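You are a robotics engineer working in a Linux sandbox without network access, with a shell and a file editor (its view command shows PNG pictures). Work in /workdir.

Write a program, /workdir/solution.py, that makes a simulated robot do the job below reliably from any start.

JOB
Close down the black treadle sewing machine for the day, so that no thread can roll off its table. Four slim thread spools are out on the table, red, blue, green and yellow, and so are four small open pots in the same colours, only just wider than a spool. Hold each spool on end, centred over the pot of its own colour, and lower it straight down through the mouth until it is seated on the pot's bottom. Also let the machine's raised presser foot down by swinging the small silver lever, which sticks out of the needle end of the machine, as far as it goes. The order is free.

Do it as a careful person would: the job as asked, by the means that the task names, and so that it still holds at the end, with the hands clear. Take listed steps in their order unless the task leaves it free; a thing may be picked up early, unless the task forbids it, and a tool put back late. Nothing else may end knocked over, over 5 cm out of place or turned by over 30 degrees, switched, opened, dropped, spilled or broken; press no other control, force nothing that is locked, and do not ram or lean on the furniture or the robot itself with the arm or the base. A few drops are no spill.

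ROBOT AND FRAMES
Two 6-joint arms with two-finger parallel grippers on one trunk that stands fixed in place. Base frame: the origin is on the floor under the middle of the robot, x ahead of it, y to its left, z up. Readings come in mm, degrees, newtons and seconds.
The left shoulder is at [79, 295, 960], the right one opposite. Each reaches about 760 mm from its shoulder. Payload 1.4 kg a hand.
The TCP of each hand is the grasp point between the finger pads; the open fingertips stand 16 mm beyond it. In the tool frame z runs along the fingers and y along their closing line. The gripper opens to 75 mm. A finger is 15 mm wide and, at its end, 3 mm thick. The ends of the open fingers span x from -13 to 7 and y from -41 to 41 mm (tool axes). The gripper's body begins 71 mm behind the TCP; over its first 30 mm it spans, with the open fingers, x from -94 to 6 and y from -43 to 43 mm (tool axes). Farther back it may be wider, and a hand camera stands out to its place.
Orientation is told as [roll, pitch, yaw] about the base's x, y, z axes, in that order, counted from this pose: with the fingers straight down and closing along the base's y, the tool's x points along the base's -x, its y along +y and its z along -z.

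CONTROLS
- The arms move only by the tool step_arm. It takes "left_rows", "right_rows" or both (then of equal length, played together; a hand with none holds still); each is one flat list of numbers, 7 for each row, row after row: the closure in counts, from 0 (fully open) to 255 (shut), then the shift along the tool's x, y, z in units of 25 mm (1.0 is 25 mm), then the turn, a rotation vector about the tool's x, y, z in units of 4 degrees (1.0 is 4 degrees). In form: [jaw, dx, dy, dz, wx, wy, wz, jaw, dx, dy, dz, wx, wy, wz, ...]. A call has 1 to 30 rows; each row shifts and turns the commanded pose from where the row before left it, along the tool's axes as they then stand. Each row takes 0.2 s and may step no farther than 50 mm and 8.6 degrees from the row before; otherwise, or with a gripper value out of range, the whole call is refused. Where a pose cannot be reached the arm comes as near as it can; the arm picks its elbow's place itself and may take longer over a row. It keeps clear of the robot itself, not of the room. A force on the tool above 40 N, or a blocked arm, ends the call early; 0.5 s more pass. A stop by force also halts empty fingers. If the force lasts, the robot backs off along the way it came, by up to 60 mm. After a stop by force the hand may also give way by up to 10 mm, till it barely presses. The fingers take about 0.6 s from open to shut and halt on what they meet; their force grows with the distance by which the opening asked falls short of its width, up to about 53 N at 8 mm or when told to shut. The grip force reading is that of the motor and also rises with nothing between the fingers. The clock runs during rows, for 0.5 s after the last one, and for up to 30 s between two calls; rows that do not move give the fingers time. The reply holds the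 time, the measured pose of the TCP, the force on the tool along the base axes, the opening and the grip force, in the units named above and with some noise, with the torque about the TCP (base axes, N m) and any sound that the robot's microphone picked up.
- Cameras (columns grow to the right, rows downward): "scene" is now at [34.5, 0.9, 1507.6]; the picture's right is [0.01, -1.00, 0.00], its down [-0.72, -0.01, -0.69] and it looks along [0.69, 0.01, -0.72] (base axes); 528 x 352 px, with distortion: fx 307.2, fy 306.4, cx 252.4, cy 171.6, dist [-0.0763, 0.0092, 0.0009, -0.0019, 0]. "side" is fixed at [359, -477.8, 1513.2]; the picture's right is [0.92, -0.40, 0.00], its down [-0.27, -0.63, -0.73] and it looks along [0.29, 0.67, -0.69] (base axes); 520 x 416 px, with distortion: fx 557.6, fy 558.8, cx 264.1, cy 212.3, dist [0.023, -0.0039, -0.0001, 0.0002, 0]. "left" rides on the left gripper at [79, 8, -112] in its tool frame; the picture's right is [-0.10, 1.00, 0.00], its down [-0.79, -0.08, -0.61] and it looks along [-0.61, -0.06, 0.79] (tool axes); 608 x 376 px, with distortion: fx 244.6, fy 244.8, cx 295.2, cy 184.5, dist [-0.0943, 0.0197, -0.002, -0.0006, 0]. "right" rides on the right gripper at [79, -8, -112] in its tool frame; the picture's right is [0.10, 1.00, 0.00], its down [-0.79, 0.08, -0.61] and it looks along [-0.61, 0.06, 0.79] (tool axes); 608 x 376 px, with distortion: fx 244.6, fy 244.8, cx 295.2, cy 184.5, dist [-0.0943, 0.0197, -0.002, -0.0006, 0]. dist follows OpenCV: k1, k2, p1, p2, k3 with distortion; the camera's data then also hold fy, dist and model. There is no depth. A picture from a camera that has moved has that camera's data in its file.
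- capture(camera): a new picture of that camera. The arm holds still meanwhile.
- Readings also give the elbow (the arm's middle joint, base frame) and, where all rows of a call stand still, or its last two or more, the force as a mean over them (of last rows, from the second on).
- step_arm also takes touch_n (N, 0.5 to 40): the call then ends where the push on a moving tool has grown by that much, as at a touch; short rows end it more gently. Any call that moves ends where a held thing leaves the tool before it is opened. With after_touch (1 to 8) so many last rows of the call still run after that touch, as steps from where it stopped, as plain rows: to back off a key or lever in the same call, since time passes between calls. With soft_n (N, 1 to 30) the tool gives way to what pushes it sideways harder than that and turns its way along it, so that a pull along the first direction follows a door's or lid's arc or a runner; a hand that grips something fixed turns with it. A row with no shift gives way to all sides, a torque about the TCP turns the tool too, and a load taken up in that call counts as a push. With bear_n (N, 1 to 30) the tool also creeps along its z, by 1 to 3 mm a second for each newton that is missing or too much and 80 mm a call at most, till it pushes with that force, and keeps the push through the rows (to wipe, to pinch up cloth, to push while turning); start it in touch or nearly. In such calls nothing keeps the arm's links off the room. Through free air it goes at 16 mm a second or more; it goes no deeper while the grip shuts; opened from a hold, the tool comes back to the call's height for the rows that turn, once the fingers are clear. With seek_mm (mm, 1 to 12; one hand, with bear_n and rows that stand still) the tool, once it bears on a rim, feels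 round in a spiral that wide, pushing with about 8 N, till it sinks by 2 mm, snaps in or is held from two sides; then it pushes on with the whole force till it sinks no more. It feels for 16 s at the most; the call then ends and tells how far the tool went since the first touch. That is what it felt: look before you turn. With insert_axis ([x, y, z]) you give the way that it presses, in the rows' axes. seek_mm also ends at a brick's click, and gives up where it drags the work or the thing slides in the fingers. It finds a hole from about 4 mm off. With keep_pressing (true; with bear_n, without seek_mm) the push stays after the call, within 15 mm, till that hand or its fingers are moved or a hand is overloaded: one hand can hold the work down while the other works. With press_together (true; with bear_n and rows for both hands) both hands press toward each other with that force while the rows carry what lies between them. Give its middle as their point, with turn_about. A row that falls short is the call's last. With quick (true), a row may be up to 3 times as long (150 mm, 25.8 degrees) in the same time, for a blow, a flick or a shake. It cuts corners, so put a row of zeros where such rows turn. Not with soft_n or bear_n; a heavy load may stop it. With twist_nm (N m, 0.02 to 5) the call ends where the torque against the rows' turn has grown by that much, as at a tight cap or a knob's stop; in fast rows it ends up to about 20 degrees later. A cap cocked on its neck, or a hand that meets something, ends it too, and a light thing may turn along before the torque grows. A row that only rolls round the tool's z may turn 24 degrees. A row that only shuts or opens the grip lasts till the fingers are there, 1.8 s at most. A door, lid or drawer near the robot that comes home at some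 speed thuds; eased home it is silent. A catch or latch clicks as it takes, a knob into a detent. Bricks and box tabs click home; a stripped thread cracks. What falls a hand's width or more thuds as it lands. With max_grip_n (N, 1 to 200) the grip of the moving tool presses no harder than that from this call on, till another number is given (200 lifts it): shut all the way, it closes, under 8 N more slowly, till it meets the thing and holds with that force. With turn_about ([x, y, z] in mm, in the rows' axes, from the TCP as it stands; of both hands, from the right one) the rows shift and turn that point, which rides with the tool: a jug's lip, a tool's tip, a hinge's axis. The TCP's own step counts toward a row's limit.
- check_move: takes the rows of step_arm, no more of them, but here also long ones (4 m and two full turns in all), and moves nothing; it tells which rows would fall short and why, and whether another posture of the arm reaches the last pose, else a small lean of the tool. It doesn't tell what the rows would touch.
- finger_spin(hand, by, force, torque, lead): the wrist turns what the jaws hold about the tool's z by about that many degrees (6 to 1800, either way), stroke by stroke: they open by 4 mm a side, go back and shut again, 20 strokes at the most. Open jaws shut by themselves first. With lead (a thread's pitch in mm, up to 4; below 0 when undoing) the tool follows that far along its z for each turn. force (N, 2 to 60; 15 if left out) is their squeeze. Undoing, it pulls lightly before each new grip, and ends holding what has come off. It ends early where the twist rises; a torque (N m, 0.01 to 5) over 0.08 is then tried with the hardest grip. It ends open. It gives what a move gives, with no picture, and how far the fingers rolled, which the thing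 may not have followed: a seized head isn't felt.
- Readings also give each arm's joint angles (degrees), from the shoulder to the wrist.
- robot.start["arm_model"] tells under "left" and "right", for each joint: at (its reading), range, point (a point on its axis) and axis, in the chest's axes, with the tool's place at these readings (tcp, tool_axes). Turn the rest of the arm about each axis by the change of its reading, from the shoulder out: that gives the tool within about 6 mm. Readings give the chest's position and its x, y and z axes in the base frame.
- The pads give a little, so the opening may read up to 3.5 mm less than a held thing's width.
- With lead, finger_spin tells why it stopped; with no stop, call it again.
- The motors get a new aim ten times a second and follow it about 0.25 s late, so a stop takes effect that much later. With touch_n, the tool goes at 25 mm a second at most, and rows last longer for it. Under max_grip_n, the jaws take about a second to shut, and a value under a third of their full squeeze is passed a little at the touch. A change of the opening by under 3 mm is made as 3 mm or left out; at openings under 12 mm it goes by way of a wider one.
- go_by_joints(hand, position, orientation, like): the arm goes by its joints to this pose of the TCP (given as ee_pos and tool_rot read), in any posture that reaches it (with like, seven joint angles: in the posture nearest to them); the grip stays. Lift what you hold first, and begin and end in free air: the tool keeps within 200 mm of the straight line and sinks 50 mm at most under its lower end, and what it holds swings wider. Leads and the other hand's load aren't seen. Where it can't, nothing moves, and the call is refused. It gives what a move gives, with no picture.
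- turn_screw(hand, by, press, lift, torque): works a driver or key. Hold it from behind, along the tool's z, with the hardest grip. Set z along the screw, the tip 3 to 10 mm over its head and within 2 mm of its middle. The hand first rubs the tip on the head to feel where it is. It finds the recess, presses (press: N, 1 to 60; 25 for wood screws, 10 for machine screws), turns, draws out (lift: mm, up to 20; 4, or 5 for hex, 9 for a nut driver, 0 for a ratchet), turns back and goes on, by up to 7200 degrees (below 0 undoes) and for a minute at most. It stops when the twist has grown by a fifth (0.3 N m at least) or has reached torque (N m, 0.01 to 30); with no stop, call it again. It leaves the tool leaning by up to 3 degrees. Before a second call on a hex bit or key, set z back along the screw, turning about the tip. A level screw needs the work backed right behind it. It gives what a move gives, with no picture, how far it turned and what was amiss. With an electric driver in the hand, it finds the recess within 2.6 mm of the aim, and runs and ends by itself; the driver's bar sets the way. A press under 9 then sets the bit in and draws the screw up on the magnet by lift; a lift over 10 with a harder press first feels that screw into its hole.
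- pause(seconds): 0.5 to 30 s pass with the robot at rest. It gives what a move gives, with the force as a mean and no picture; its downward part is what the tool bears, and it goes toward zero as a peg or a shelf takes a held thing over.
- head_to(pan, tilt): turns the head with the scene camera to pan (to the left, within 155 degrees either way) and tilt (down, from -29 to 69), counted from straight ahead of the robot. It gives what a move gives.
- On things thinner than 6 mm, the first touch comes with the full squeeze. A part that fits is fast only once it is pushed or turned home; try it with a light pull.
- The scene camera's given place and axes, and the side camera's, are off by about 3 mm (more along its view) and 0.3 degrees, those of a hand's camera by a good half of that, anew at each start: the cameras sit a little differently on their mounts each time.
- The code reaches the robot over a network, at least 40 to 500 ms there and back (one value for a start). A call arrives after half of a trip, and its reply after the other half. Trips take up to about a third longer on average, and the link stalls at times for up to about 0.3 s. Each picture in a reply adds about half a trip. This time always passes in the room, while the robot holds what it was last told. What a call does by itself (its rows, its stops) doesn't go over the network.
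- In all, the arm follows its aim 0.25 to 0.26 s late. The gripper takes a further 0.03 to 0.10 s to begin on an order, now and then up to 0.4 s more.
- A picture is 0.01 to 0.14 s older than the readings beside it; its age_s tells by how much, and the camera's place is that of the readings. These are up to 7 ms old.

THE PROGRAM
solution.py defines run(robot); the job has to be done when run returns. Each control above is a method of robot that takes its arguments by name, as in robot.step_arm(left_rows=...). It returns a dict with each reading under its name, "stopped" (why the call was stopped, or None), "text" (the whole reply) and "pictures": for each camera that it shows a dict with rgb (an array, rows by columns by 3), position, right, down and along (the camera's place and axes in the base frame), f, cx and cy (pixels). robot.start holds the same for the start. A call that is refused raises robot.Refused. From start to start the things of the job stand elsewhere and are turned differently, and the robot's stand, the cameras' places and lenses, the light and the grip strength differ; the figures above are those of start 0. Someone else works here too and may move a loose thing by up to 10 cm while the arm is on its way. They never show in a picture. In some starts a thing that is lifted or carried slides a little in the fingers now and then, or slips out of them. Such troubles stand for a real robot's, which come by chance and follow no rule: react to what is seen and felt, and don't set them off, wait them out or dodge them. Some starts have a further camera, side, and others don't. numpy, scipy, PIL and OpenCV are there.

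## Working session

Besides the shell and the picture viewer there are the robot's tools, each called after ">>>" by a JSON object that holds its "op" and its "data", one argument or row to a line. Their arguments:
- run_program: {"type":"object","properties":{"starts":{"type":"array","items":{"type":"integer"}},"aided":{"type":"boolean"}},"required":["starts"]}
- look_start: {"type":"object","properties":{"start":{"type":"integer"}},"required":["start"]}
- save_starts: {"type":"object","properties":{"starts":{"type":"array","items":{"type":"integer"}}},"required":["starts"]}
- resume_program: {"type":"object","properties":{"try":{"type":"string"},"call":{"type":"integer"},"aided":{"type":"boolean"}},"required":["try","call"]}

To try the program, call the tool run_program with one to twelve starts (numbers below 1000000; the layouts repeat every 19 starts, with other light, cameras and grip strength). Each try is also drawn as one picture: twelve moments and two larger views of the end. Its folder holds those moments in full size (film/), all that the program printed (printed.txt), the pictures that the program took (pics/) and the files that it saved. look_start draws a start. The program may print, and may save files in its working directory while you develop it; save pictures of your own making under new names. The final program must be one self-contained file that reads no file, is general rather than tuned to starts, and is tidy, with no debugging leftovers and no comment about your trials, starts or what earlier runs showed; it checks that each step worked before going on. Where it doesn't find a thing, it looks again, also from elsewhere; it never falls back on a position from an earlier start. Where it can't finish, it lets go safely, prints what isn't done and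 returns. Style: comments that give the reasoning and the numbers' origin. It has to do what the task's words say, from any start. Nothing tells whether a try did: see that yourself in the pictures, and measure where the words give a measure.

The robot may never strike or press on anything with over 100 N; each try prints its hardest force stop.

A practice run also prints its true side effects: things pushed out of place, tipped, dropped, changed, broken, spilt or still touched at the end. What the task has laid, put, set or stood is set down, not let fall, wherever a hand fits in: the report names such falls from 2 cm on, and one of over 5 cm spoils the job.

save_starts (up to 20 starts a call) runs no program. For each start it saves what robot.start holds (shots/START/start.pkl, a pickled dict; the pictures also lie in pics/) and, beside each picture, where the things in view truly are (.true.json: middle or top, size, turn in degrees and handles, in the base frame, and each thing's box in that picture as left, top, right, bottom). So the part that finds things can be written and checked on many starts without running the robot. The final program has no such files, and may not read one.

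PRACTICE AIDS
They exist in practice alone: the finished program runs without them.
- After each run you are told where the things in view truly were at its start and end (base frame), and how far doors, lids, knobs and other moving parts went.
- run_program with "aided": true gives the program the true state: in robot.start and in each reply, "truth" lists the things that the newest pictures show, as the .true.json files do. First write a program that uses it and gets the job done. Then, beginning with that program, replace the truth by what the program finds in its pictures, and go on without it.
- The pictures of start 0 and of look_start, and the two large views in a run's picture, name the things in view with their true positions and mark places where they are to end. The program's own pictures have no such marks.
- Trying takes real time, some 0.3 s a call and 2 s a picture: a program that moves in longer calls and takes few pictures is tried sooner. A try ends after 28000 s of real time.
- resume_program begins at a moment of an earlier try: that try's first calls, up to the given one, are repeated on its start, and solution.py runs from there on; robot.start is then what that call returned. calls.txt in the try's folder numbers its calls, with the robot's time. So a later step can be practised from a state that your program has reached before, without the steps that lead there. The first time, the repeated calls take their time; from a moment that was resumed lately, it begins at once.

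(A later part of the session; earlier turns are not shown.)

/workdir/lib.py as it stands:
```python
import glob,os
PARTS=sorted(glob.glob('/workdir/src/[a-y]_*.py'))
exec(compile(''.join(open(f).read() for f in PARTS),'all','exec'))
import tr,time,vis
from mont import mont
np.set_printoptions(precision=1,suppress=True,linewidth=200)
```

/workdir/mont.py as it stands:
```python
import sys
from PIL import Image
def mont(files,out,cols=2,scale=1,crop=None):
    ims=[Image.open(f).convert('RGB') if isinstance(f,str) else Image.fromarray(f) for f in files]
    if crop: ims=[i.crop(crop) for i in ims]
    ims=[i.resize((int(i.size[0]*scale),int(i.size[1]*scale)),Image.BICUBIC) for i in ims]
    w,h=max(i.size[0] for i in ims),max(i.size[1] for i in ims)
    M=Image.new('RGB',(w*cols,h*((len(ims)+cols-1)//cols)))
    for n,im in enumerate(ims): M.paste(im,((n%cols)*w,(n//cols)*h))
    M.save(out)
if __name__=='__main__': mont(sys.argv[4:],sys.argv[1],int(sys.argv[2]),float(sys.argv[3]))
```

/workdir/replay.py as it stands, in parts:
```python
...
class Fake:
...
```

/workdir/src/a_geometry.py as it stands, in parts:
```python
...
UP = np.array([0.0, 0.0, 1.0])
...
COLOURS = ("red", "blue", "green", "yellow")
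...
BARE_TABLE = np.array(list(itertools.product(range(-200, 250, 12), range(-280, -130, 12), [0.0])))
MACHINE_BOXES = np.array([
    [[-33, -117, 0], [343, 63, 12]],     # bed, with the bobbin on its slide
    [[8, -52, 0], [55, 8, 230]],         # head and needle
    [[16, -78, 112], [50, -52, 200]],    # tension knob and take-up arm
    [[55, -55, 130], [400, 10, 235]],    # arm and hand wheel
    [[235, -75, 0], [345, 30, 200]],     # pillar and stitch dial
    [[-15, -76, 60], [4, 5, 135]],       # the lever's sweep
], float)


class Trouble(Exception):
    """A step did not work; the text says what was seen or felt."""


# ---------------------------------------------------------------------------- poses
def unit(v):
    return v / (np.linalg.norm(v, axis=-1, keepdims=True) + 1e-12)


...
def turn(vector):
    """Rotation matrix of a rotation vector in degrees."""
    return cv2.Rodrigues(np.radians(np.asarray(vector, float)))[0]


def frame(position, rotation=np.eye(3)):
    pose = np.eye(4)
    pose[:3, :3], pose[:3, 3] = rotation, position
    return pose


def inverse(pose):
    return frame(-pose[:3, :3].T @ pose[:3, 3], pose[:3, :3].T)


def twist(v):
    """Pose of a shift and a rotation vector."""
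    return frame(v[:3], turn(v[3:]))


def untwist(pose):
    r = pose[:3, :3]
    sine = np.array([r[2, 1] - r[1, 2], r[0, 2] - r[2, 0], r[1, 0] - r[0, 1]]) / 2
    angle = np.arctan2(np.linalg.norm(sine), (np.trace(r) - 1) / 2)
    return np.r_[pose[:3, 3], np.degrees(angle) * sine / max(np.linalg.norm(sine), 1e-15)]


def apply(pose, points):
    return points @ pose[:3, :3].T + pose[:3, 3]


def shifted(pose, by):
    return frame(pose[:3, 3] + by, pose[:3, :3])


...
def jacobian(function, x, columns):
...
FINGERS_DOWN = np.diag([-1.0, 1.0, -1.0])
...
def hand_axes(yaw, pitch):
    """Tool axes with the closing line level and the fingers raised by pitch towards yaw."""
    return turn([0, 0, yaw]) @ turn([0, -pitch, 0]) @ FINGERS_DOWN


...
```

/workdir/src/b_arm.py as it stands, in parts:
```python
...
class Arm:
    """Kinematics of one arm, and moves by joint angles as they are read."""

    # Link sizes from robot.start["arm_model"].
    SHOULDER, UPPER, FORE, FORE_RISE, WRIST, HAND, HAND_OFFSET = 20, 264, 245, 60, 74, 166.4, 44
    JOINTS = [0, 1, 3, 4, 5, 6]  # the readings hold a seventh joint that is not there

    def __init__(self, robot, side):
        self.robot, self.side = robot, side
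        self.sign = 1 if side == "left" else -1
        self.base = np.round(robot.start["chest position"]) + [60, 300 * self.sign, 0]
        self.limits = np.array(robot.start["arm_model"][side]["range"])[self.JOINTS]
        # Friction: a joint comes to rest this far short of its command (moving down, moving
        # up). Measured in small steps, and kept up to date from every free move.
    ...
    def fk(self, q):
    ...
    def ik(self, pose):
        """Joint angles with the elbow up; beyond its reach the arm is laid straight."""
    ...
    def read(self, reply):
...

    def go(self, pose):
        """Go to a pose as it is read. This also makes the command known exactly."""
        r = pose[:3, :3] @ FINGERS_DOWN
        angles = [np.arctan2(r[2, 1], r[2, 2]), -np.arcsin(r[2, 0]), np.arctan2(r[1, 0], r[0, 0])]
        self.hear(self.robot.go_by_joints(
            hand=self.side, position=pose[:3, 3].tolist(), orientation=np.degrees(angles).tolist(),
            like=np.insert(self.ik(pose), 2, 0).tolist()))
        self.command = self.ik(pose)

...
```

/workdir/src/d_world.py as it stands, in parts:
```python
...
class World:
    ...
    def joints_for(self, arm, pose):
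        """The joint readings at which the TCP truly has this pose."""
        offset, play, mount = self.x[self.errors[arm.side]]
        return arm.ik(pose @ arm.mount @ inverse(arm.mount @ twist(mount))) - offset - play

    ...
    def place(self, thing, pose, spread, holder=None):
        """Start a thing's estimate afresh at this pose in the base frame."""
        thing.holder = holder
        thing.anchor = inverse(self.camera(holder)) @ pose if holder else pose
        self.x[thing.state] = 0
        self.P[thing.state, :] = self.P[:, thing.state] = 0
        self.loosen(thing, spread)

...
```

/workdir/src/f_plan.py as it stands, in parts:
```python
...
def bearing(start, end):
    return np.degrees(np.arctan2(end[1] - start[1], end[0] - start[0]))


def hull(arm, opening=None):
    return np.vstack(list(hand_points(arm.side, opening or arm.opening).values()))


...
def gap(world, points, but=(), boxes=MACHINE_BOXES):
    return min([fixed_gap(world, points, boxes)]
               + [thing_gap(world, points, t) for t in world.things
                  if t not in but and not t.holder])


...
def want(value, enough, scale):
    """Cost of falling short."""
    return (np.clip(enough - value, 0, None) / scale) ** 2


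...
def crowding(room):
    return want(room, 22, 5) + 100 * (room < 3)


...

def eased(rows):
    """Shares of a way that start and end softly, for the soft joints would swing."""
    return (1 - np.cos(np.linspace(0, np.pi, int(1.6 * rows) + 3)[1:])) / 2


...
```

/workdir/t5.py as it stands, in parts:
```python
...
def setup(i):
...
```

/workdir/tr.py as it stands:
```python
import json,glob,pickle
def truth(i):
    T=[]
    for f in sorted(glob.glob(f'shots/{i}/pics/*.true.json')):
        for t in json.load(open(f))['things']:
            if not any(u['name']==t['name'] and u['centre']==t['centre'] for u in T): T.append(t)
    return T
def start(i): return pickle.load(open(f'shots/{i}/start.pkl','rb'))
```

```bash
cd /workdir; cat > t8.py <<'E'
from lib import *
import replay,sys
np.set_printoptions(precision=2,suppress=True,linewidth=220)
F=replay.Fake(sys.argv[1]); s=sys.argv[2]; lo,hi=int(sys.argv[3]),int(sys.argv[4]); a=Arm(F,s)
for n,(name,kw,r) in enumerate(F.log):
    if name=='go_by_joints' and kw['hand']==s:
        o=kw['orientation']; T=frame(kw['position'],turn([0,0,o[2]])@turn([0,o[1],0])@turn([o[0],0,0])@FINGERS_DOWN); a.read(r)
    if name=='step_arm' and s+'_rows' in kw:
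        q0=a.q
        for v in np.array(kw[s+'_rows']).reshape(-1,7)[:,1:]*[25,25,25,4,4,4]: T=T@twist(v)
        a.read(r); c=a.ik(T)-a.lead.mean(0)
        if lo<=n<=hi: print(n,'want',c-q0,'got',a.q-q0,'wantxyz',(a.fk(c)-a.fk(q0))[:3,3],'gotxyz',(a.fk(a.q)-a.fk(q0))[:3,3])
E
python3 t8.py 010 left 19 68
```

```text
19 want [ 0.11  3.87 -1.24 -2.68  0.15 -0.11] got [ 0.05  3.49 -0.98 -2.78  0.02 -0.24] wantxyz [  8.22  -4.06 -25.52] gotxyz [  8.25  -3.77 -23.21]
22 want [ 0.04  2.25  2.78 -4.74  0.09  0.21] got [ 0.04  2.12  2.73 -4.67  0.16  0.29] wantxyz [ -0.25  -0.26 -30.59] gotxyz [  0.11  -0.2  -29.11]
25 want [ 0.01  0.13  0.05 -0.07 -0.07 -0.08] got [ 0.   -0.02 -0.01  0.    0.02  0.04] wantxyz [-0.37 -0.06 -1.48] gotxyz [ 0.09 -0.07  0.28]
28 want [ 0.01 -3.03 -7.64 10.71  0.   -0.02] got [ 0.04 -2.9  -7.6  10.78  0.13 -0.08] wantxyz [-0.2   0.04 57.63] gotxyz [-0.78  0.37 55.93]
32 want [ 7.48  2.08 -4.48  2.72 -0.4   0.67] got [ 7.35  2.01 -4.5   2.89 -0.48  0.67] wantxyz [-30.23 -72.4    2.2 ] gotxyz [-30.12 -71.14   2.61]
35 want [ 0.26  0.91  1.36 -2.    0.15  0.17] got [ 0.11  0.89  1.51 -1.79  0.03  0.01] wantxyz [ -0.51  -2.41 -13.88] gotxyz [ -1.16  -0.59 -15.01]
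38 want [ 0.1  -0.59  1.08 -1.44  0.03  0.08] got [ 0.01 -0.41  1.3  -1.58  0.09  0.03] wantxyz [ 1.23 -1.88  1.72] gotxyz [ 1.18 -0.56 -1.14]
41 want [ 0.05 -0.93  1.12 -0.83 -0.08  0.09] got [-0.05 -0.71  1.16 -0.84 -0.09  0.1 ] wantxyz [-0.44 -0.69  3.81] gotxyz [-0.36  0.4   1.41]
44 want [ 0.12 -0.03  2.58 -3.    0.06  0.09] got [ 0.13 -0.35  2.64 -3.95  0.51  0.09] wantxyz [ -0.35  -1.13 -10.23] gotxyz [ 3.72 -2.06 -5.64]
47 want [-0.07  1.05 -1.49  2.14 -0.53  0.27] got [-0.1   0.69 -1.53  1.47 -0.22  0.1 ] wantxyz [-3.54  0.95 -5.23] gotxyz [ 0.07  0.31 -0.09]
50 want [ 0.09  0.72 -0.53  1.12 -0.25  0.26] got [-0.01  0.54 -1.15  0.93 -0.08  0.09] wantxyz [-3.83  0.06 -5.91] gotxyz [ 0.34 -0.43  0.02]
53 want [ 0.13  0.5   0.14  0.29 -0.17  0.25] got [ 0.05 -0.   -0.11  0.3  -0.01  0.17] wantxyz [-3.29 -0.4  -6.35] gotxyz [-0.91 -0.28  0.19]
56 want [ 0.15  0.11  1.12 -0.41 -0.12  0.23] got [-0.02 -0.09  0.58 -1.24 -0.02  0.11] wantxyz [-4.12  0.01 -7.22] gotxyz [ 2.08 -1.2  -0.47]
59 want [ 0.18  1.75 -2.45  2.81 -0.11  0.25] got [ 0.12  1.31 -2.96  2.44 -0.    0.33] wantxyz [-4.1  -0.27 -7.4 ] gotxyz [ 0.17 -1.81  0.79]
62 want [0.21 0.47 0.56 0.23 0.08 0.14] got [0.1  0.05 0.02 0.14 0.32 0.1 ] wantxyz [-4.65  0.32 -8.52] gotxyz [-0.69  0.16 -0.82]
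65 want [ 0.18  1.01 -0.4   0.55 -0.19  0.26] got [-0.07  0.34 -0.75  0.45 -0.08  0.07] wantxyz [-3.29 -1.07 -8.61] gotxyz [ 0.98 -0.05  0.4 ]
68 want [ 0.29  0.21  1.5  -0.9   0.04  0.23] got [ 0.19 -0.6   1.53 -1.68  0.28  0.11] wantxyz [-4.46 -0.9  -9.71] gotxyz [ 0.25 -1.64 -0.39]
```

```bash
cd /workdir; python3 - <<'E'
s=open('src/b_arm.py').read()
s=s.replace('''    def go(self''','''    def spare(self, goal, point):
        """Joint angles that do as well as the goal's for a point of the tool, but move fewer
        joints: each joint that moves at all comes to rest a little off."""
        def placing(q):
            pose = self.fk(q)
            spin = pose[:3, :3] @ untwist(inverse(self.fk(goal)) @ pose)[3:]
            return np.r_[apply(pose, point), spin] / [0.4, 0.4, 1.5, 1.3, 1.3, 3]  # what matters

        J, ways = jacobian(placing, goal, range(6))[1], []
        for moving in map(np.array, itertools.product((False, True), repeat=6)):
            off = np.where(moving, 0, self.q - goal)
            off[moving] = -np.linalg.pinv(J[:, moving]) @ J @ off
            scatter = J * (self.SCATTER + 0.05 * abs(goal + off - self.q))
            ways.append((((J @ off) ** 2).sum() + (scatter[:, moving] ** 2).sum(), goal + off))
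        return min(ways, key=lambda way: way[0])[1]

    def go(self''')
s=s.replace('''    JOINTS = [0''','''    SCATTER = np.array([0.08, 0.13, 0.15, 0.2, 0.11, 0.11])  # of where each joint comes to rest
    JOINTS = [0''')
open('src/b_arm.py','w').write(s)

s=open('src/a_geometry.py').read()
old=s[s.index("MACHINE_BOXES = "):s.index("class Trouble")]
new='''MACHINE_BOXES = np.array([
    [[-33, -117, 0], [343, 63, 5]],      # bed
    [[120, -115, 0], [200, -55, 20]],    # bobbin on its slide
    [[20, -48, 0], [48, -2, 83]],        # needle and presser foot
    [[9, -52, 83], [55, 8, 230]],        # head
    [[16, -78, 112], [50, -52, 200]],    # tension knob and take-up arm
    [[55, -55, 130], [400, 10, 235]],    # arm and hand wheel
    [[235, -75, 0], [345, 30, 200]],     # pillar and stitch dial
    [[-135, 5, 0], [-30, 150, 80]],      # ball of rags
    [[-15, -62, 60], [4, 5, 120]],       # the lever
], float)
# The lever turns about x. Its paddle is 16 mm wide and 7 thick and spans radii of 52 to 76 mm.
PIVOT, PADDLE_R, PADDLE_HALF = np.array([-6.0, 0, 114]), 64.0, 3.5
LEVER_UP, LEVER_DOWN = 39.0, 89.0  # its angle below level, towards the machine's front


'''
s=s.replace(old,new); open('src/a_geometry.py','w').write(s)

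s=open('src/f_plan.py').read()
s=s.replace('''def eased(''','''def lever_axes(angle):
    """Along the lever and across it, the way it swings down, in the machine's frame."""
    c, s = np.cos(np.radians(angle)), np.sin(np.radians(angle))
    return np.array([0, -c, -s]), np.array([0, s, -c])


def pushing(world, body, axes, angle):
    """Pose with these tool axes at which the shut fingers touch the lever at this angle, and
    by how much another part of the hand comes before the fingertips."""
    machine = world.pose(world.machine)
    local, (along, across) = machine[:3, :3].T @ axes, lever_axes(angle)
    # Fingers that come from the side reach across the paddle, so as not to slip off its edge.
    tip = PIVOT + PADDLE_R * along - PADDLE_HALF * across + [6 * local[0, 2], 0, 0]
    pose = frame(tip - 16 * local[:, 2], local)
    points = apply(pose, body) - PIVOT
    near = (abs(points[:, 0]) < 10) & (points @ along < 78) & (points @ along > -8)
    lead = np.max(points[near] @ across + PADDLE_HALF, initial=0)
    return machine @ shifted(pose, -lead * across), lead


def before_lever(pose):
    return shifted(pose, 25 * UP - 60 * unit(pose[:3, 2] * [1, 1, 0]))


def lever_stance(world):
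    """The arm and the tool axes with the most reach and room for pushing the lever down."""
    spot, ways = apply(world.pose(world.machine), PIVOT), [(100, None, None)]
    for arm in world.arms.values():
        body = hull(arm, 1)
        for aside, pitch, roll in itertools.product(range(-50, 51, 10), range(35, 90, 8),
                                                    range(-90, 91, 30)):
            axes = hand_axes(bearing(arm.base, spot) + aside, pitch) @ turn([0, 0, roll])
            last = pushing(world, body, axes, LEVER_DOWN + 3)
            if arm.slack(world.joints_for(arm, last[0])) < 0:
                continue
            poses, leads = zip(last, *(pushing(world, body, axes, angle) for angle in
                                       np.linspace(LEVER_UP - 14, LEVER_DOWN, 4)[:-1]))
            poses += (before_lever(poses[1]),)
            slack = min(arm.slack(world.joints_for(arm, pose)) for pose in poses)
            room = gap(world, np.vstack([apply(p, body) for p in poses]), boxes=MACHINE_BOXES[:-1])
            ways.append((crowding(room) + want(slack, 20, 6) + 100 * (slack < 0)
                         + (max(leads) / 8) ** 2 + abs(roll) / 90, arm, axes))
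    _, arm, axes = min(ways, key=lambda way: way[0])
    if arm is None:
        raise Trouble("no hand has the reach and the room for the lever")
    return arm, axes


def eased(''')
open('src/f_plan.py','w').write(s)
E
cat > t9.py <<'E'
from t5 import *
for i in range(19):
    w=setup(i); T=tr.truth(i); lv=[t for t in T if 'lever' in t['name']][0]; M=w.pose(w.machine)
    for c in COLOURS: w.place(w.spools[c],shifted(w.pose(w.pots[c]),4*UP),0)
    t0=time.time()
    try: arm,axes=lever_stance(w)
    except Trouble as e: print(i,e); continue
    body=hull(arm,1); P=[pushing(w,body,axes,a) for a in (25,46,68,92)]
    print(i,apply(inverse(M),np.array(lv['handles'][0])),arm.side,'yaw-u %.0f pitch %.0f y_z %.2f'%(bearing([0,0],M[:3,:3].T@axes[:,2]),np.degrees(np.arccos(-axes[2,2])),axes[2,1]),'room',np.array([gap(w,apply(p,body),boxes=MACHINE_BOXES[:-1]) for p,_ in P]),'lead',np.array([l for _,l in P]),'slack',np.array([arm.slack(arm.ik(p)) for p,_ in P]),'%.1fs'%(time.time()-t0))
E
python3 t9.py
```

```text
0 [ -6.4 -53.   76. ] left yaw-u 68 pitch 67 y_z -0.80 room [13.4 12.3 15.2 13.7] lead [3.8 2.  3.6 5.7] slack [38.8 39.6 40.7 42.1] 0.8s
1 [ -6.4 -53.   76. ] left yaw-u 62 pitch 67 y_z -0.80 room [14.  12.5 16.6 12.3] lead [3.6 2.7 4.5 6.3] slack [38.8 39.6 40.7 42.1] 0.7s
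2 [ -6.4 -53.   76. ] left yaw-u 68 pitch 67 y_z -0.80 room [13.4 12.3 15.2 13.7] lead [3.8 2.  3.6 5.7] slack [38.8 39.6 40.7 42.1] 0.8s
3 [ -6.4 -53.   76. ] left yaw-u 62 pitch 67 y_z -0.80 room [14.  12.5 16.6 12.3] lead [3.6 2.7 4.5 6.3] slack [38.8 39.6 40.7 42.1] 0.7s
4 [ -6.4 -53.   76. ] left yaw-u 70 pitch 67 y_z -0.80 room [13.3 12.  14.5 13.9] lead [3.8 1.8 3.3 5.6] slack [30.3 31.4 32.8 31.1] 0.5s
5 [ -6.4 -53.   76. ] left yaw-u 58 pitch 67 y_z -0.80 room [14.4 12.3 14.5 11.5] lead [3.6 3.2 5.  6.6] slack [46.  46.6 47.5 48.5] 0.8s
6 [ -6.4 -53.   76. ] left yaw-u 68 pitch 67 y_z -0.80 room [13.4 12.3 15.2 13.7] lead [3.8 2.  3.6 5.7] slack [38.8 39.6 40.7 42.1] 0.8s
7 [ -6.4 -53.   76. ] left yaw-u 68 pitch 59 y_z -0.74 room [13.3 11.2 12.  12. ] lead [3.1 2.3 3.8 6.6] slack [34.2 35.2 36.5 38. ] 0.8s
8 [ -6.4 -53.   76. ] left yaw-u 68 pitch 67 y_z -0.80 room [13.4 12.3 15.2 13.7] lead [3.8 2.  3.6 5.7] slack [38.8 39.6 40.7 42.1] 0.8s
9 [ -6.4 -53.   76. ] left yaw-u 68 pitch 67 y_z -0.80 room [13.4 12.3 15.2 13.7] lead [3.8 2.  3.6 5.7] slack [38.8 39.6 40.7 42.1] 0.8s
10 [ -6. -53.  76.] left yaw-u 74 pitch 75 y_z -0.97 room [12.1  9.2 16.  14.3] lead [3.9 3.7 3.1 3.8] slack [24.9 25.1 25.3  7.4] 0.4s
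11 [ -6.4 -53.   76. ] left yaw-u 62 pitch 67 y_z -0.80 room [14.  12.5 16.6 12.3] lead [3.6 2.7 4.5 6.3] slack [38.8 39.6 40.7 42.1] 0.8s
12 [ -6. -53.  76.] left yaw-u 74 pitch 75 y_z -0.97 room [12.1  9.2 16.  14.3] lead [3.9 3.7 3.1 3.8] slack [24.9 25.1 25.3  7.4] 0.4s
13 [ -6.4 -53.   76. ] left yaw-u 62 pitch 67 y_z -0.80 room [14.  12.5 16.6 12.3] lead [3.6 2.7 4.5 6.3] slack [38.8 39.6 40.7 42.1] 0.8s
14 [ -6.4 -53.   76. ] left yaw-u 68 pitch 67 y_z -0.80 room [13.4 12.3 15.2 13.7] lead [3.8 2.  3.6 5.7] slack [38.8 39.6 40.7 42.1] 0.8s
15 [ -6.4 -53.   76. ] left yaw-u 70 pitch 67 y_z -0.80 room [13.3 11.7 11.9 13.9] lead [3.8 1.8 3.3 5.6] slack [30.3 31.4 32.8 31.1] 0.5s
16 [ -6.4 -53.   76. ] left yaw-u 68 pitch 67 y_z -0.80 room [13.4 12.3 15.2 13.7] lead [3.8 2.  3.6 5.7] slack [38.8 39.6 40.7 42.1] 0.8s
17 [ -6.4 -53.   76. ] left yaw-u 58 pitch 67 y_z -0.80 room [14.4 12.3 16.5 11.5] lead [3.6 3.2 5.  6.6] slack [46.  46.6 47.5 48.5] 0.8s
18 [ -6.4 -53.   76. ] left yaw-u 62 pitch 67 y_z -0.80 room [14.  12.5 16.6 12.3] lead [3.6 2.7 4.5 6.3] slack [38.8 39.6 40.7 42.1] 0.7s
```

```bash
cd /workdir; ls; wc -l src/*
```

```text
__pycache__
an1.py
an2.pkl
an2.py
an3.py
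an4.pkl
an4.py
an5.py
build.sh
e1.py
e2.py
e3.py
exp_lib.py
kin.py
lib.py
mont.py
pics
replay.py
replay.txt
runs
shots
solution.py
src
start0
t1.py
t2.py
t3.py
t4.py
t5.py
t6.py
t7.py
t8.py
t9.py
tr.py
tv.sh
v
vis.py
x.py
  142 src/a_geometry.py
  157 src/b_arm.py
  152 src/c_picture.py
  326 src/d_world.py
  105 src/e_survey.py
  262 src/f_plan.py
  166 src/g_job.py
   89 src/z_dev.py
 1399 total
```

```bash
cd /workdir; cat src/a_geometry.py src/b_arm.py
```

```text
"""Put four thread spools into their pots and let the sewing machine's presser foot down.

The arms' readings are some millimetres and degrees off, and a spool has only about 2.5 mm of
play in its pot. So one Kalman filter holds the places of the things together with the errors
of the arms and cameras, and every picture corrects it by the outlines of the things in view.
The arms move in short legs with a look after each. Units are mm, degrees and newtons.
"""
import functools
import itertools

import cv2
import numpy as np

UP = np.array([0.0, 0.0, 1.0])

# ---------------------------------------------------------------------------- the things
# Sizes measured on the things themselves. Round things are given as rings (radius, height).
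TABLE = 760.0
TABLE_HUE = np.array([0.05, -0.17])  # log of red and of blue to green, under a neutral camera
COLOURS = ("red", "blue", "green", "yellow")
SPOOL_R, SPOOL_H = 12.5, 56.0
POT_R, POT_H, POT_FLOOR = 17.0, 38.0, 4.0
RINGS = {
    "spool": np.array([[9.4, 3.0], [12.2, 6.2], [12.2, 50.2], [9.4, 53.5]]),  # the thread
    "core": np.array([[6.5, 53.0], [6.5, 56.0]]),                             # its pale tube
    "pot": np.array([[15.5, 0.6], [16.45, 38.3]]),
}
MOUTH_R = 15.2
JAR_R, JAR_MOUTH_R, JAR_H = 63.0, 50.0, 254.0

# The machine's frame lies on the table under the lever's pivot: x runs along the machine to
# the hand wheel, y to its back. Boxes are (lowest corner, highest corner).
BED_X, BED_Y, BED_H = (-33.0, 343.0), (-117.0, 63.0), 3.0
GOLD_ROWS_Y = (-103.0, 49.0)
TABLE_FRONT = -300.0
BARE_TABLE = np.array(list(itertools.product(range(-200, 250, 12), range(-280, -130, 12), [0.0])))
MACHINE_BOXES = np.array([
    [[-33, -117, 0], [343, 63, 5]],      # bed
    [[120, -115, 0], [200, -55, 20]],    # bobbin on its slide
    [[20, -48, 0], [48, -2, 83]],        # needle and presser foot
    [[9, -52, 83], [55, 8, 230]],        # head
    [[16, -78, 112], [50, -52, 200]],    # tension knob and take-up arm
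    [[55, -55, 130], [400, 10, 235]],    # arm and hand wheel
    [[235, -75, 0], [345, 30, 200]],     # pillar and stitch dial
    [[-135, 5, 0], [-30, 150, 80]],      # ball of rags
    [[-15, -62, 60], [4, 5, 120]],       # the lever
], float)
# The lever turns about x. Its paddle is 16 mm wide and 7 thick and spans radii of 52 to 76 mm.
PIVOT, PADDLE_R, PADDLE_HALF = np.array([-6.0, 0, 114]), 64.0, 3.5
LEVER_UP, LEVER_DOWN = 39.0, 89.0  # its angle below level, towards the machine's front


class Trouble(Exception):
    """A step did not work; the text says what was seen or felt."""


# ---------------------------------------------------------------------------- poses
def unit(v):
    return v / (np.linalg.norm(v, axis=-1, keepdims=True) + 1e-12)


def ramp(x, low, high):
    return np.clip((x - low) / (high - low), 0, 1)


def turn(vector):
    """Rotation matrix of a rotation vector in degrees."""
    return cv2.Rodrigues(np.radians(np.asarray(vector, float)))[0]


def frame(position, rotation=np.eye(3)):
    pose = np.eye(4)
    pose[:3, :3], pose[:3, 3] = rotation, position
    return pose


def inverse(pose):
    return frame(-pose[:3, :3].T @ pose[:3, 3], pose[:3, :3].T)


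def twist(v):
    """Pose of a shift and a rotation vector."""
    return frame(v[:3], turn(v[3:]))


def untwist(pose):
    r = pose[:3, :3]
    sine = np.array([r[2, 1] - r[1, 2], r[0, 2] - r[2, 0], r[1, 0] - r[0, 1]]) / 2
    angle = np.arctan2(np.linalg.norm(sine), (np.trace(r) - 1) / 2)
    return np.r_[pose[:3, 3], np.degrees(angle) * sine / max(np.linalg.norm(sine), 1e-15)]


def apply(pose, points):
    return points @ pose[:3, :3].T + pose[:3, 3]


def shifted(pose, by):
    return frame(pose[:3, 3] + by, pose[:3, :3])


def turn_onto(a, b):
    """The least rotation that takes direction a to direction b."""
    axis = np.cross(a, b)
    return turn(unit(axis) * np.degrees(np.arctan2(np.linalg.norm(axis), a @ b)))


def jacobian(function, x, columns):
    base = function(x)
    result = np.zeros((len(base), len(x)))
    for k in columns:
        nudged = x.copy()
        nudged[k] += 1e-3
        result[:, k] = (function(nudged) - base) / 1e-3
    return base, result


FINGERS_DOWN = np.diag([-1.0, 1.0, -1.0])
LENS = {"left": np.array([79.0, 8, -112]), "right": np.array([79.0, -8, -112])}  # tool frame


def hand_axes(yaw, pitch):
    """Tool axes with the closing line level and the fingers raised by pitch towards yaw."""
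    return turn([0, 0, yaw]) @ turn([0, -pitch, 0]) @ FINGERS_DOWN


def hand_points(side, opening):
    """Points over the hand's surface in the tool frame, by part, for this opening."""
    def box(xs, ys, zs):
        return np.array(list(itertools.product(xs, ys, zs)), float)

    def finger(sign):  # a wedge, 3 mm thick at its end and 25 mm thick at its root
        return np.vstack([
            box(np.linspace(7, -10 - 60 * t, 2 + int(3 * t)),
                sign * (opening / 2 + np.array([0, 3 + 22 * t])), [16 - 76 * t])
            for t in np.linspace(0, 1, 8)])

    return {
        "finger": finger(1), "other finger": finger(-1),
        "body": box(np.linspace(-94, 6, 5), np.linspace(-43, 43, 5), (-66, -101)),
        "wrist": box((-90, -44, -10), (-36, 0, 36), (-135, -170, -210, -250)),
        "camera": LENS[side] + box((-10, 8, 26), (-18, 0, 18), (-26, -8, 10)),
    }


# ---------------------------------------------------------------------------- the arms
class Arm:
    """Kinematics of one arm, and moves by joint angles as they are read."""

    # Link sizes from robot.start["arm_model"].
    SHOULDER, UPPER, FORE, FORE_RISE, WRIST, HAND, HAND_OFFSET = 20, 264, 245, 60, 74, 166.4, 44
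    SCATTER = np.array([0.08, 0.13, 0.15, 0.2, 0.11, 0.11])  # of where each joint comes to rest
    JOINTS = [0, 1, 3, 4, 5, 6]  # the readings hold a seventh joint that is not there

    def __init__(self, robot, side):
        self.robot, self.side = robot, side
        self.sign = 1 if side == "left" else -1
        self.base = np.round(robot.start["chest position"]) + [60, 300 * self.sign, 0]
        self.limits = np.array(robot.start["arm_model"][side]["range"])[self.JOINTS]
        # Friction: a joint comes to rest this far short of its command (moving down, moving
        # up). Measured in small steps, and kept up to date from every free move.
        self.lead = np.array([[-0.26, -1.03, -0.42, -0.38, -0.38, -0.3],
                              [0.26, 0.7, 0.3, 0.42, 0.38, 0.3]])
        self.jaw, self.partner = 0, None
        self.read(robot.start)
        self.command = self.q.copy()
        self.mount = inverse(self.fk(self.q)) @ picture_pose(robot.start["pictures"][side])
        self.mount[:3, 3] = LENS[side]

    def fk(self, q):
        q = np.radians(q)
        out = np.array([np.cos(q[0]), -self.sign * np.sin(q[0]), 0])
        left = np.array([-out[1], out[0], 0])

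        def dipped(angle):
            return np.cos(angle) * out - np.sin(angle) * UP

        dip = q[1] + q[2] - np.pi / 2
        along, across = dipped(dip + q[3]), dipped(dip + q[3] - np.pi / 2)
        wrist = (self.base + self.SHOULDER * out + self.UPPER * dipped(q[1] - np.pi / 2)
                 + self.FORE * dipped(dip) + self.FORE_RISE * dipped(dip - np.pi / 2)
                 + self.WRIST * along)
        z = np.sin(q[4]) * along - self.sign * np.cos(q[4]) * left
        level = np.sin(q[4]) * left + self.sign * np.cos(q[4]) * along
        y = np.cos(q[5]) * level - self.sign * np.sin(q[5]) * across
        x = -np.cos(q[5]) * across - self.sign * np.sin(q[5]) * level
        return frame(wrist + self.HAND * z + self.HAND_OFFSET * x, np.array([x, y, z]).T)

    def ik(self, pose):
        """Joint angles with the elbow up; beyond its reach the arm is laid straight."""
        x, y, z = pose[:3, :3].T
        wrist = pose[:3, 3] - self.HAND * z - self.HAND_OFFSET * x - self.base
        azimuth = np.arctan2(wrist[1], wrist[0])
        out = np.array([np.cos(azimuth), np.sin(azimuth), 0])
        left = np.array([-out[1], out[0], 0])
        along = unit(z - (z @ left) * left)
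        across = (along @ out) * UP - along[2] * out
        level = left * (z @ along) - along * (z @ left)
        reach = wrist - self.WRIST * along - self.SHOULDER * out
        span, fore = np.linalg.norm(reach), np.hypot(self.FORE, self.FORE_RISE)
        bend = np.arccos(np.clip((span ** 2 - self.UPPER ** 2 - fore ** 2)
                                 / (2 * self.UPPER * fore), -1, 1))
        shoulder = (np.arctan2(reach @ out, reach[2])
                    - np.arctan2(fore * np.sin(bend), self.UPPER + fore * np.cos(bend)))
        elbow = bend + np.arctan2(self.FORE_RISE, self.FORE)
        return np.degrees([
            -self.sign * azimuth, shoulder, elbow,
            np.arctan2(-along[2], along @ out) - shoulder - elbow + np.pi / 2,
            np.pi / 2 + self.sign * np.arcsin(z @ left),
            self.sign * np.arctan2(-y @ across, y @ level)])

    def slack(self, q):
        """Degrees left to the nearest joint stop, or to an elbow too straight to steer."""
        return min((q - self.limits[:, 0]).min(), (self.limits[:, 1] - q).min(), q[2] - 22)

    def read(self, reply):
        roll, pitch, yaw = reply[self.side + "_tool_rot"]
        axes = turn([0, 0, yaw]) @ turn([0, pitch, 0]) @ turn([roll, 0, 0]) @ FINGERS_DOWN
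        # Angles and pose are each rounded to a tenth; together they give the joints more finely.
        pose = frame(reply[self.side + "_ee_pos"], axes)
        q = np.array(reply[self.side + "_joint angles"])[self.JOINTS]
        miss, J = jacobian(lambda v: untwist(inverse(pose) @ self.fk(v)) * np.repeat([0.4, 0.8], 3),
                           q, range(6))
        self.q = q - np.linalg.solve(J.T @ J + np.eye(6), J.T @ miss)
        self.opening = reply[self.side + "_grip_width"]
        self.force = np.array(reply.get(self.side + "_mean force")
                              or reply[self.side + "_wrist_force"])

    def hear(self, reply):
        self.read(reply)
        self.partner.read(reply)
        return reply

    def send(self, commands, **options):
        """Play these joint commands, one a row. Returns why the call was stopped, or None."""
        for first in range(0, len(commands), 30):
            rows, last = [], self.fk(self.command)
            for q in commands[first:first + 30]:
                pose = self.fk(q)
                step = untwist(inverse(last) @ pose) / [25, 25, 25, 4, 4, 4]
                rows += [self.jaw] + step.tolist()
                last = pose
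            reply = self.hear(self.robot.step_arm(**{self.side + "_rows": rows}, **options))
            if reply["stopped"]:
                self.command = self.q.copy()
                return reply["stopped"]
            self.command = q
        return None

    def follow(self, path, free=True, **options):
        """Go through these joint angles. Each command runs ahead by its joint's friction; that
        lead is put on gently, lest the joint jump, and taken off at the end, lest it creep."""
        path = np.array([self.q] * 2 + list(path) + [path[-1]])
        ways = np.sign(np.diff(path, axis=0, prepend=[self.q]).round(6))
        for k in range(len(ways) - 2, -1, -1):  # before a joint moves, and after it has stopped
            ways[k] = np.where(ways[k], ways[k], ways[k + 1])
        for k in range(1, len(ways)):
            ways[k] = np.where(ways[k], ways[k], ways[k - 1])
        rest, band = self.lead.mean(axis=0), (self.lead[1] - self.lead[0]) / 2
        commands, share, start = [], np.zeros(6), self.q
        for q, way in zip(path, ways):
            share += np.clip(way - share, -0.5, 0.5)
            commands.append(q + rest + share * band)
        stopped = self.send(commands + [path[-1] + rest], **options)
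        if free and not stopped:
            for j in np.flatnonzero(way * (path[-1] - start) > 0.1):
                side = int(way[j] > 0)
                self.lead[side, j] += 0.25 * np.clip(path[-1, j] - self.q[j], -0.4, 0.4)
        return stopped

    def spare(self, goal, point):
        """Joint angles that do as well as the goal's for a point of the tool, but move fewer
        joints: each joint that moves at all comes to rest a little off."""
        def placing(q):
            pose = self.fk(q)
            spin = pose[:3, :3] @ untwist(inverse(self.fk(goal)) @ pose)[3:]
            return np.r_[apply(pose, point), spin] / [0.4, 0.4, 1.5, 1.3, 1.3, 3]  # what matters

        J, ways = jacobian(placing, goal, range(6))[1], []
        for moving in map(np.array, itertools.product((False, True), repeat=6)):
            off = np.where(moving, 0, self.q - goal)
            off[moving] = -np.linalg.pinv(J[:, moving]) @ J @ off
            scatter = J * (self.SCATTER + 0.05 * abs(goal + off - self.q))
            ways.append((((J @ off) ** 2).sum() + (scatter[:, moving] ** 2).sum(), goal + off))
        return min(ways, key=lambda way: way[0])[1]

    def go(self, pose):
        """Go to a pose as it is read. This also makes the command known exactly."""
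        r = pose[:3, :3] @ FINGERS_DOWN
        angles = [np.arctan2(r[2, 1], r[2, 2]), -np.arcsin(r[2, 0]), np.arctan2(r[1, 0], r[0, 0])]
        self.hear(self.robot.go_by_joints(
            hand=self.side, position=pose[:3, 3].tolist(), orientation=np.degrees(angles).tolist(),
            like=np.insert(self.ik(pose), 2, 0).tolist()))
        self.command = self.ik(pose)

    def grip(self, opening, force=None):
        """Set the opening in mm; with a force, shut on what is there (about a second)."""
        self.jaw = int(round(255 * (1 - opening / 75)))
        options = {"max_grip_n": force} if force else {}
        return self.send([self.command] * (7 if force else 3), **options)
```

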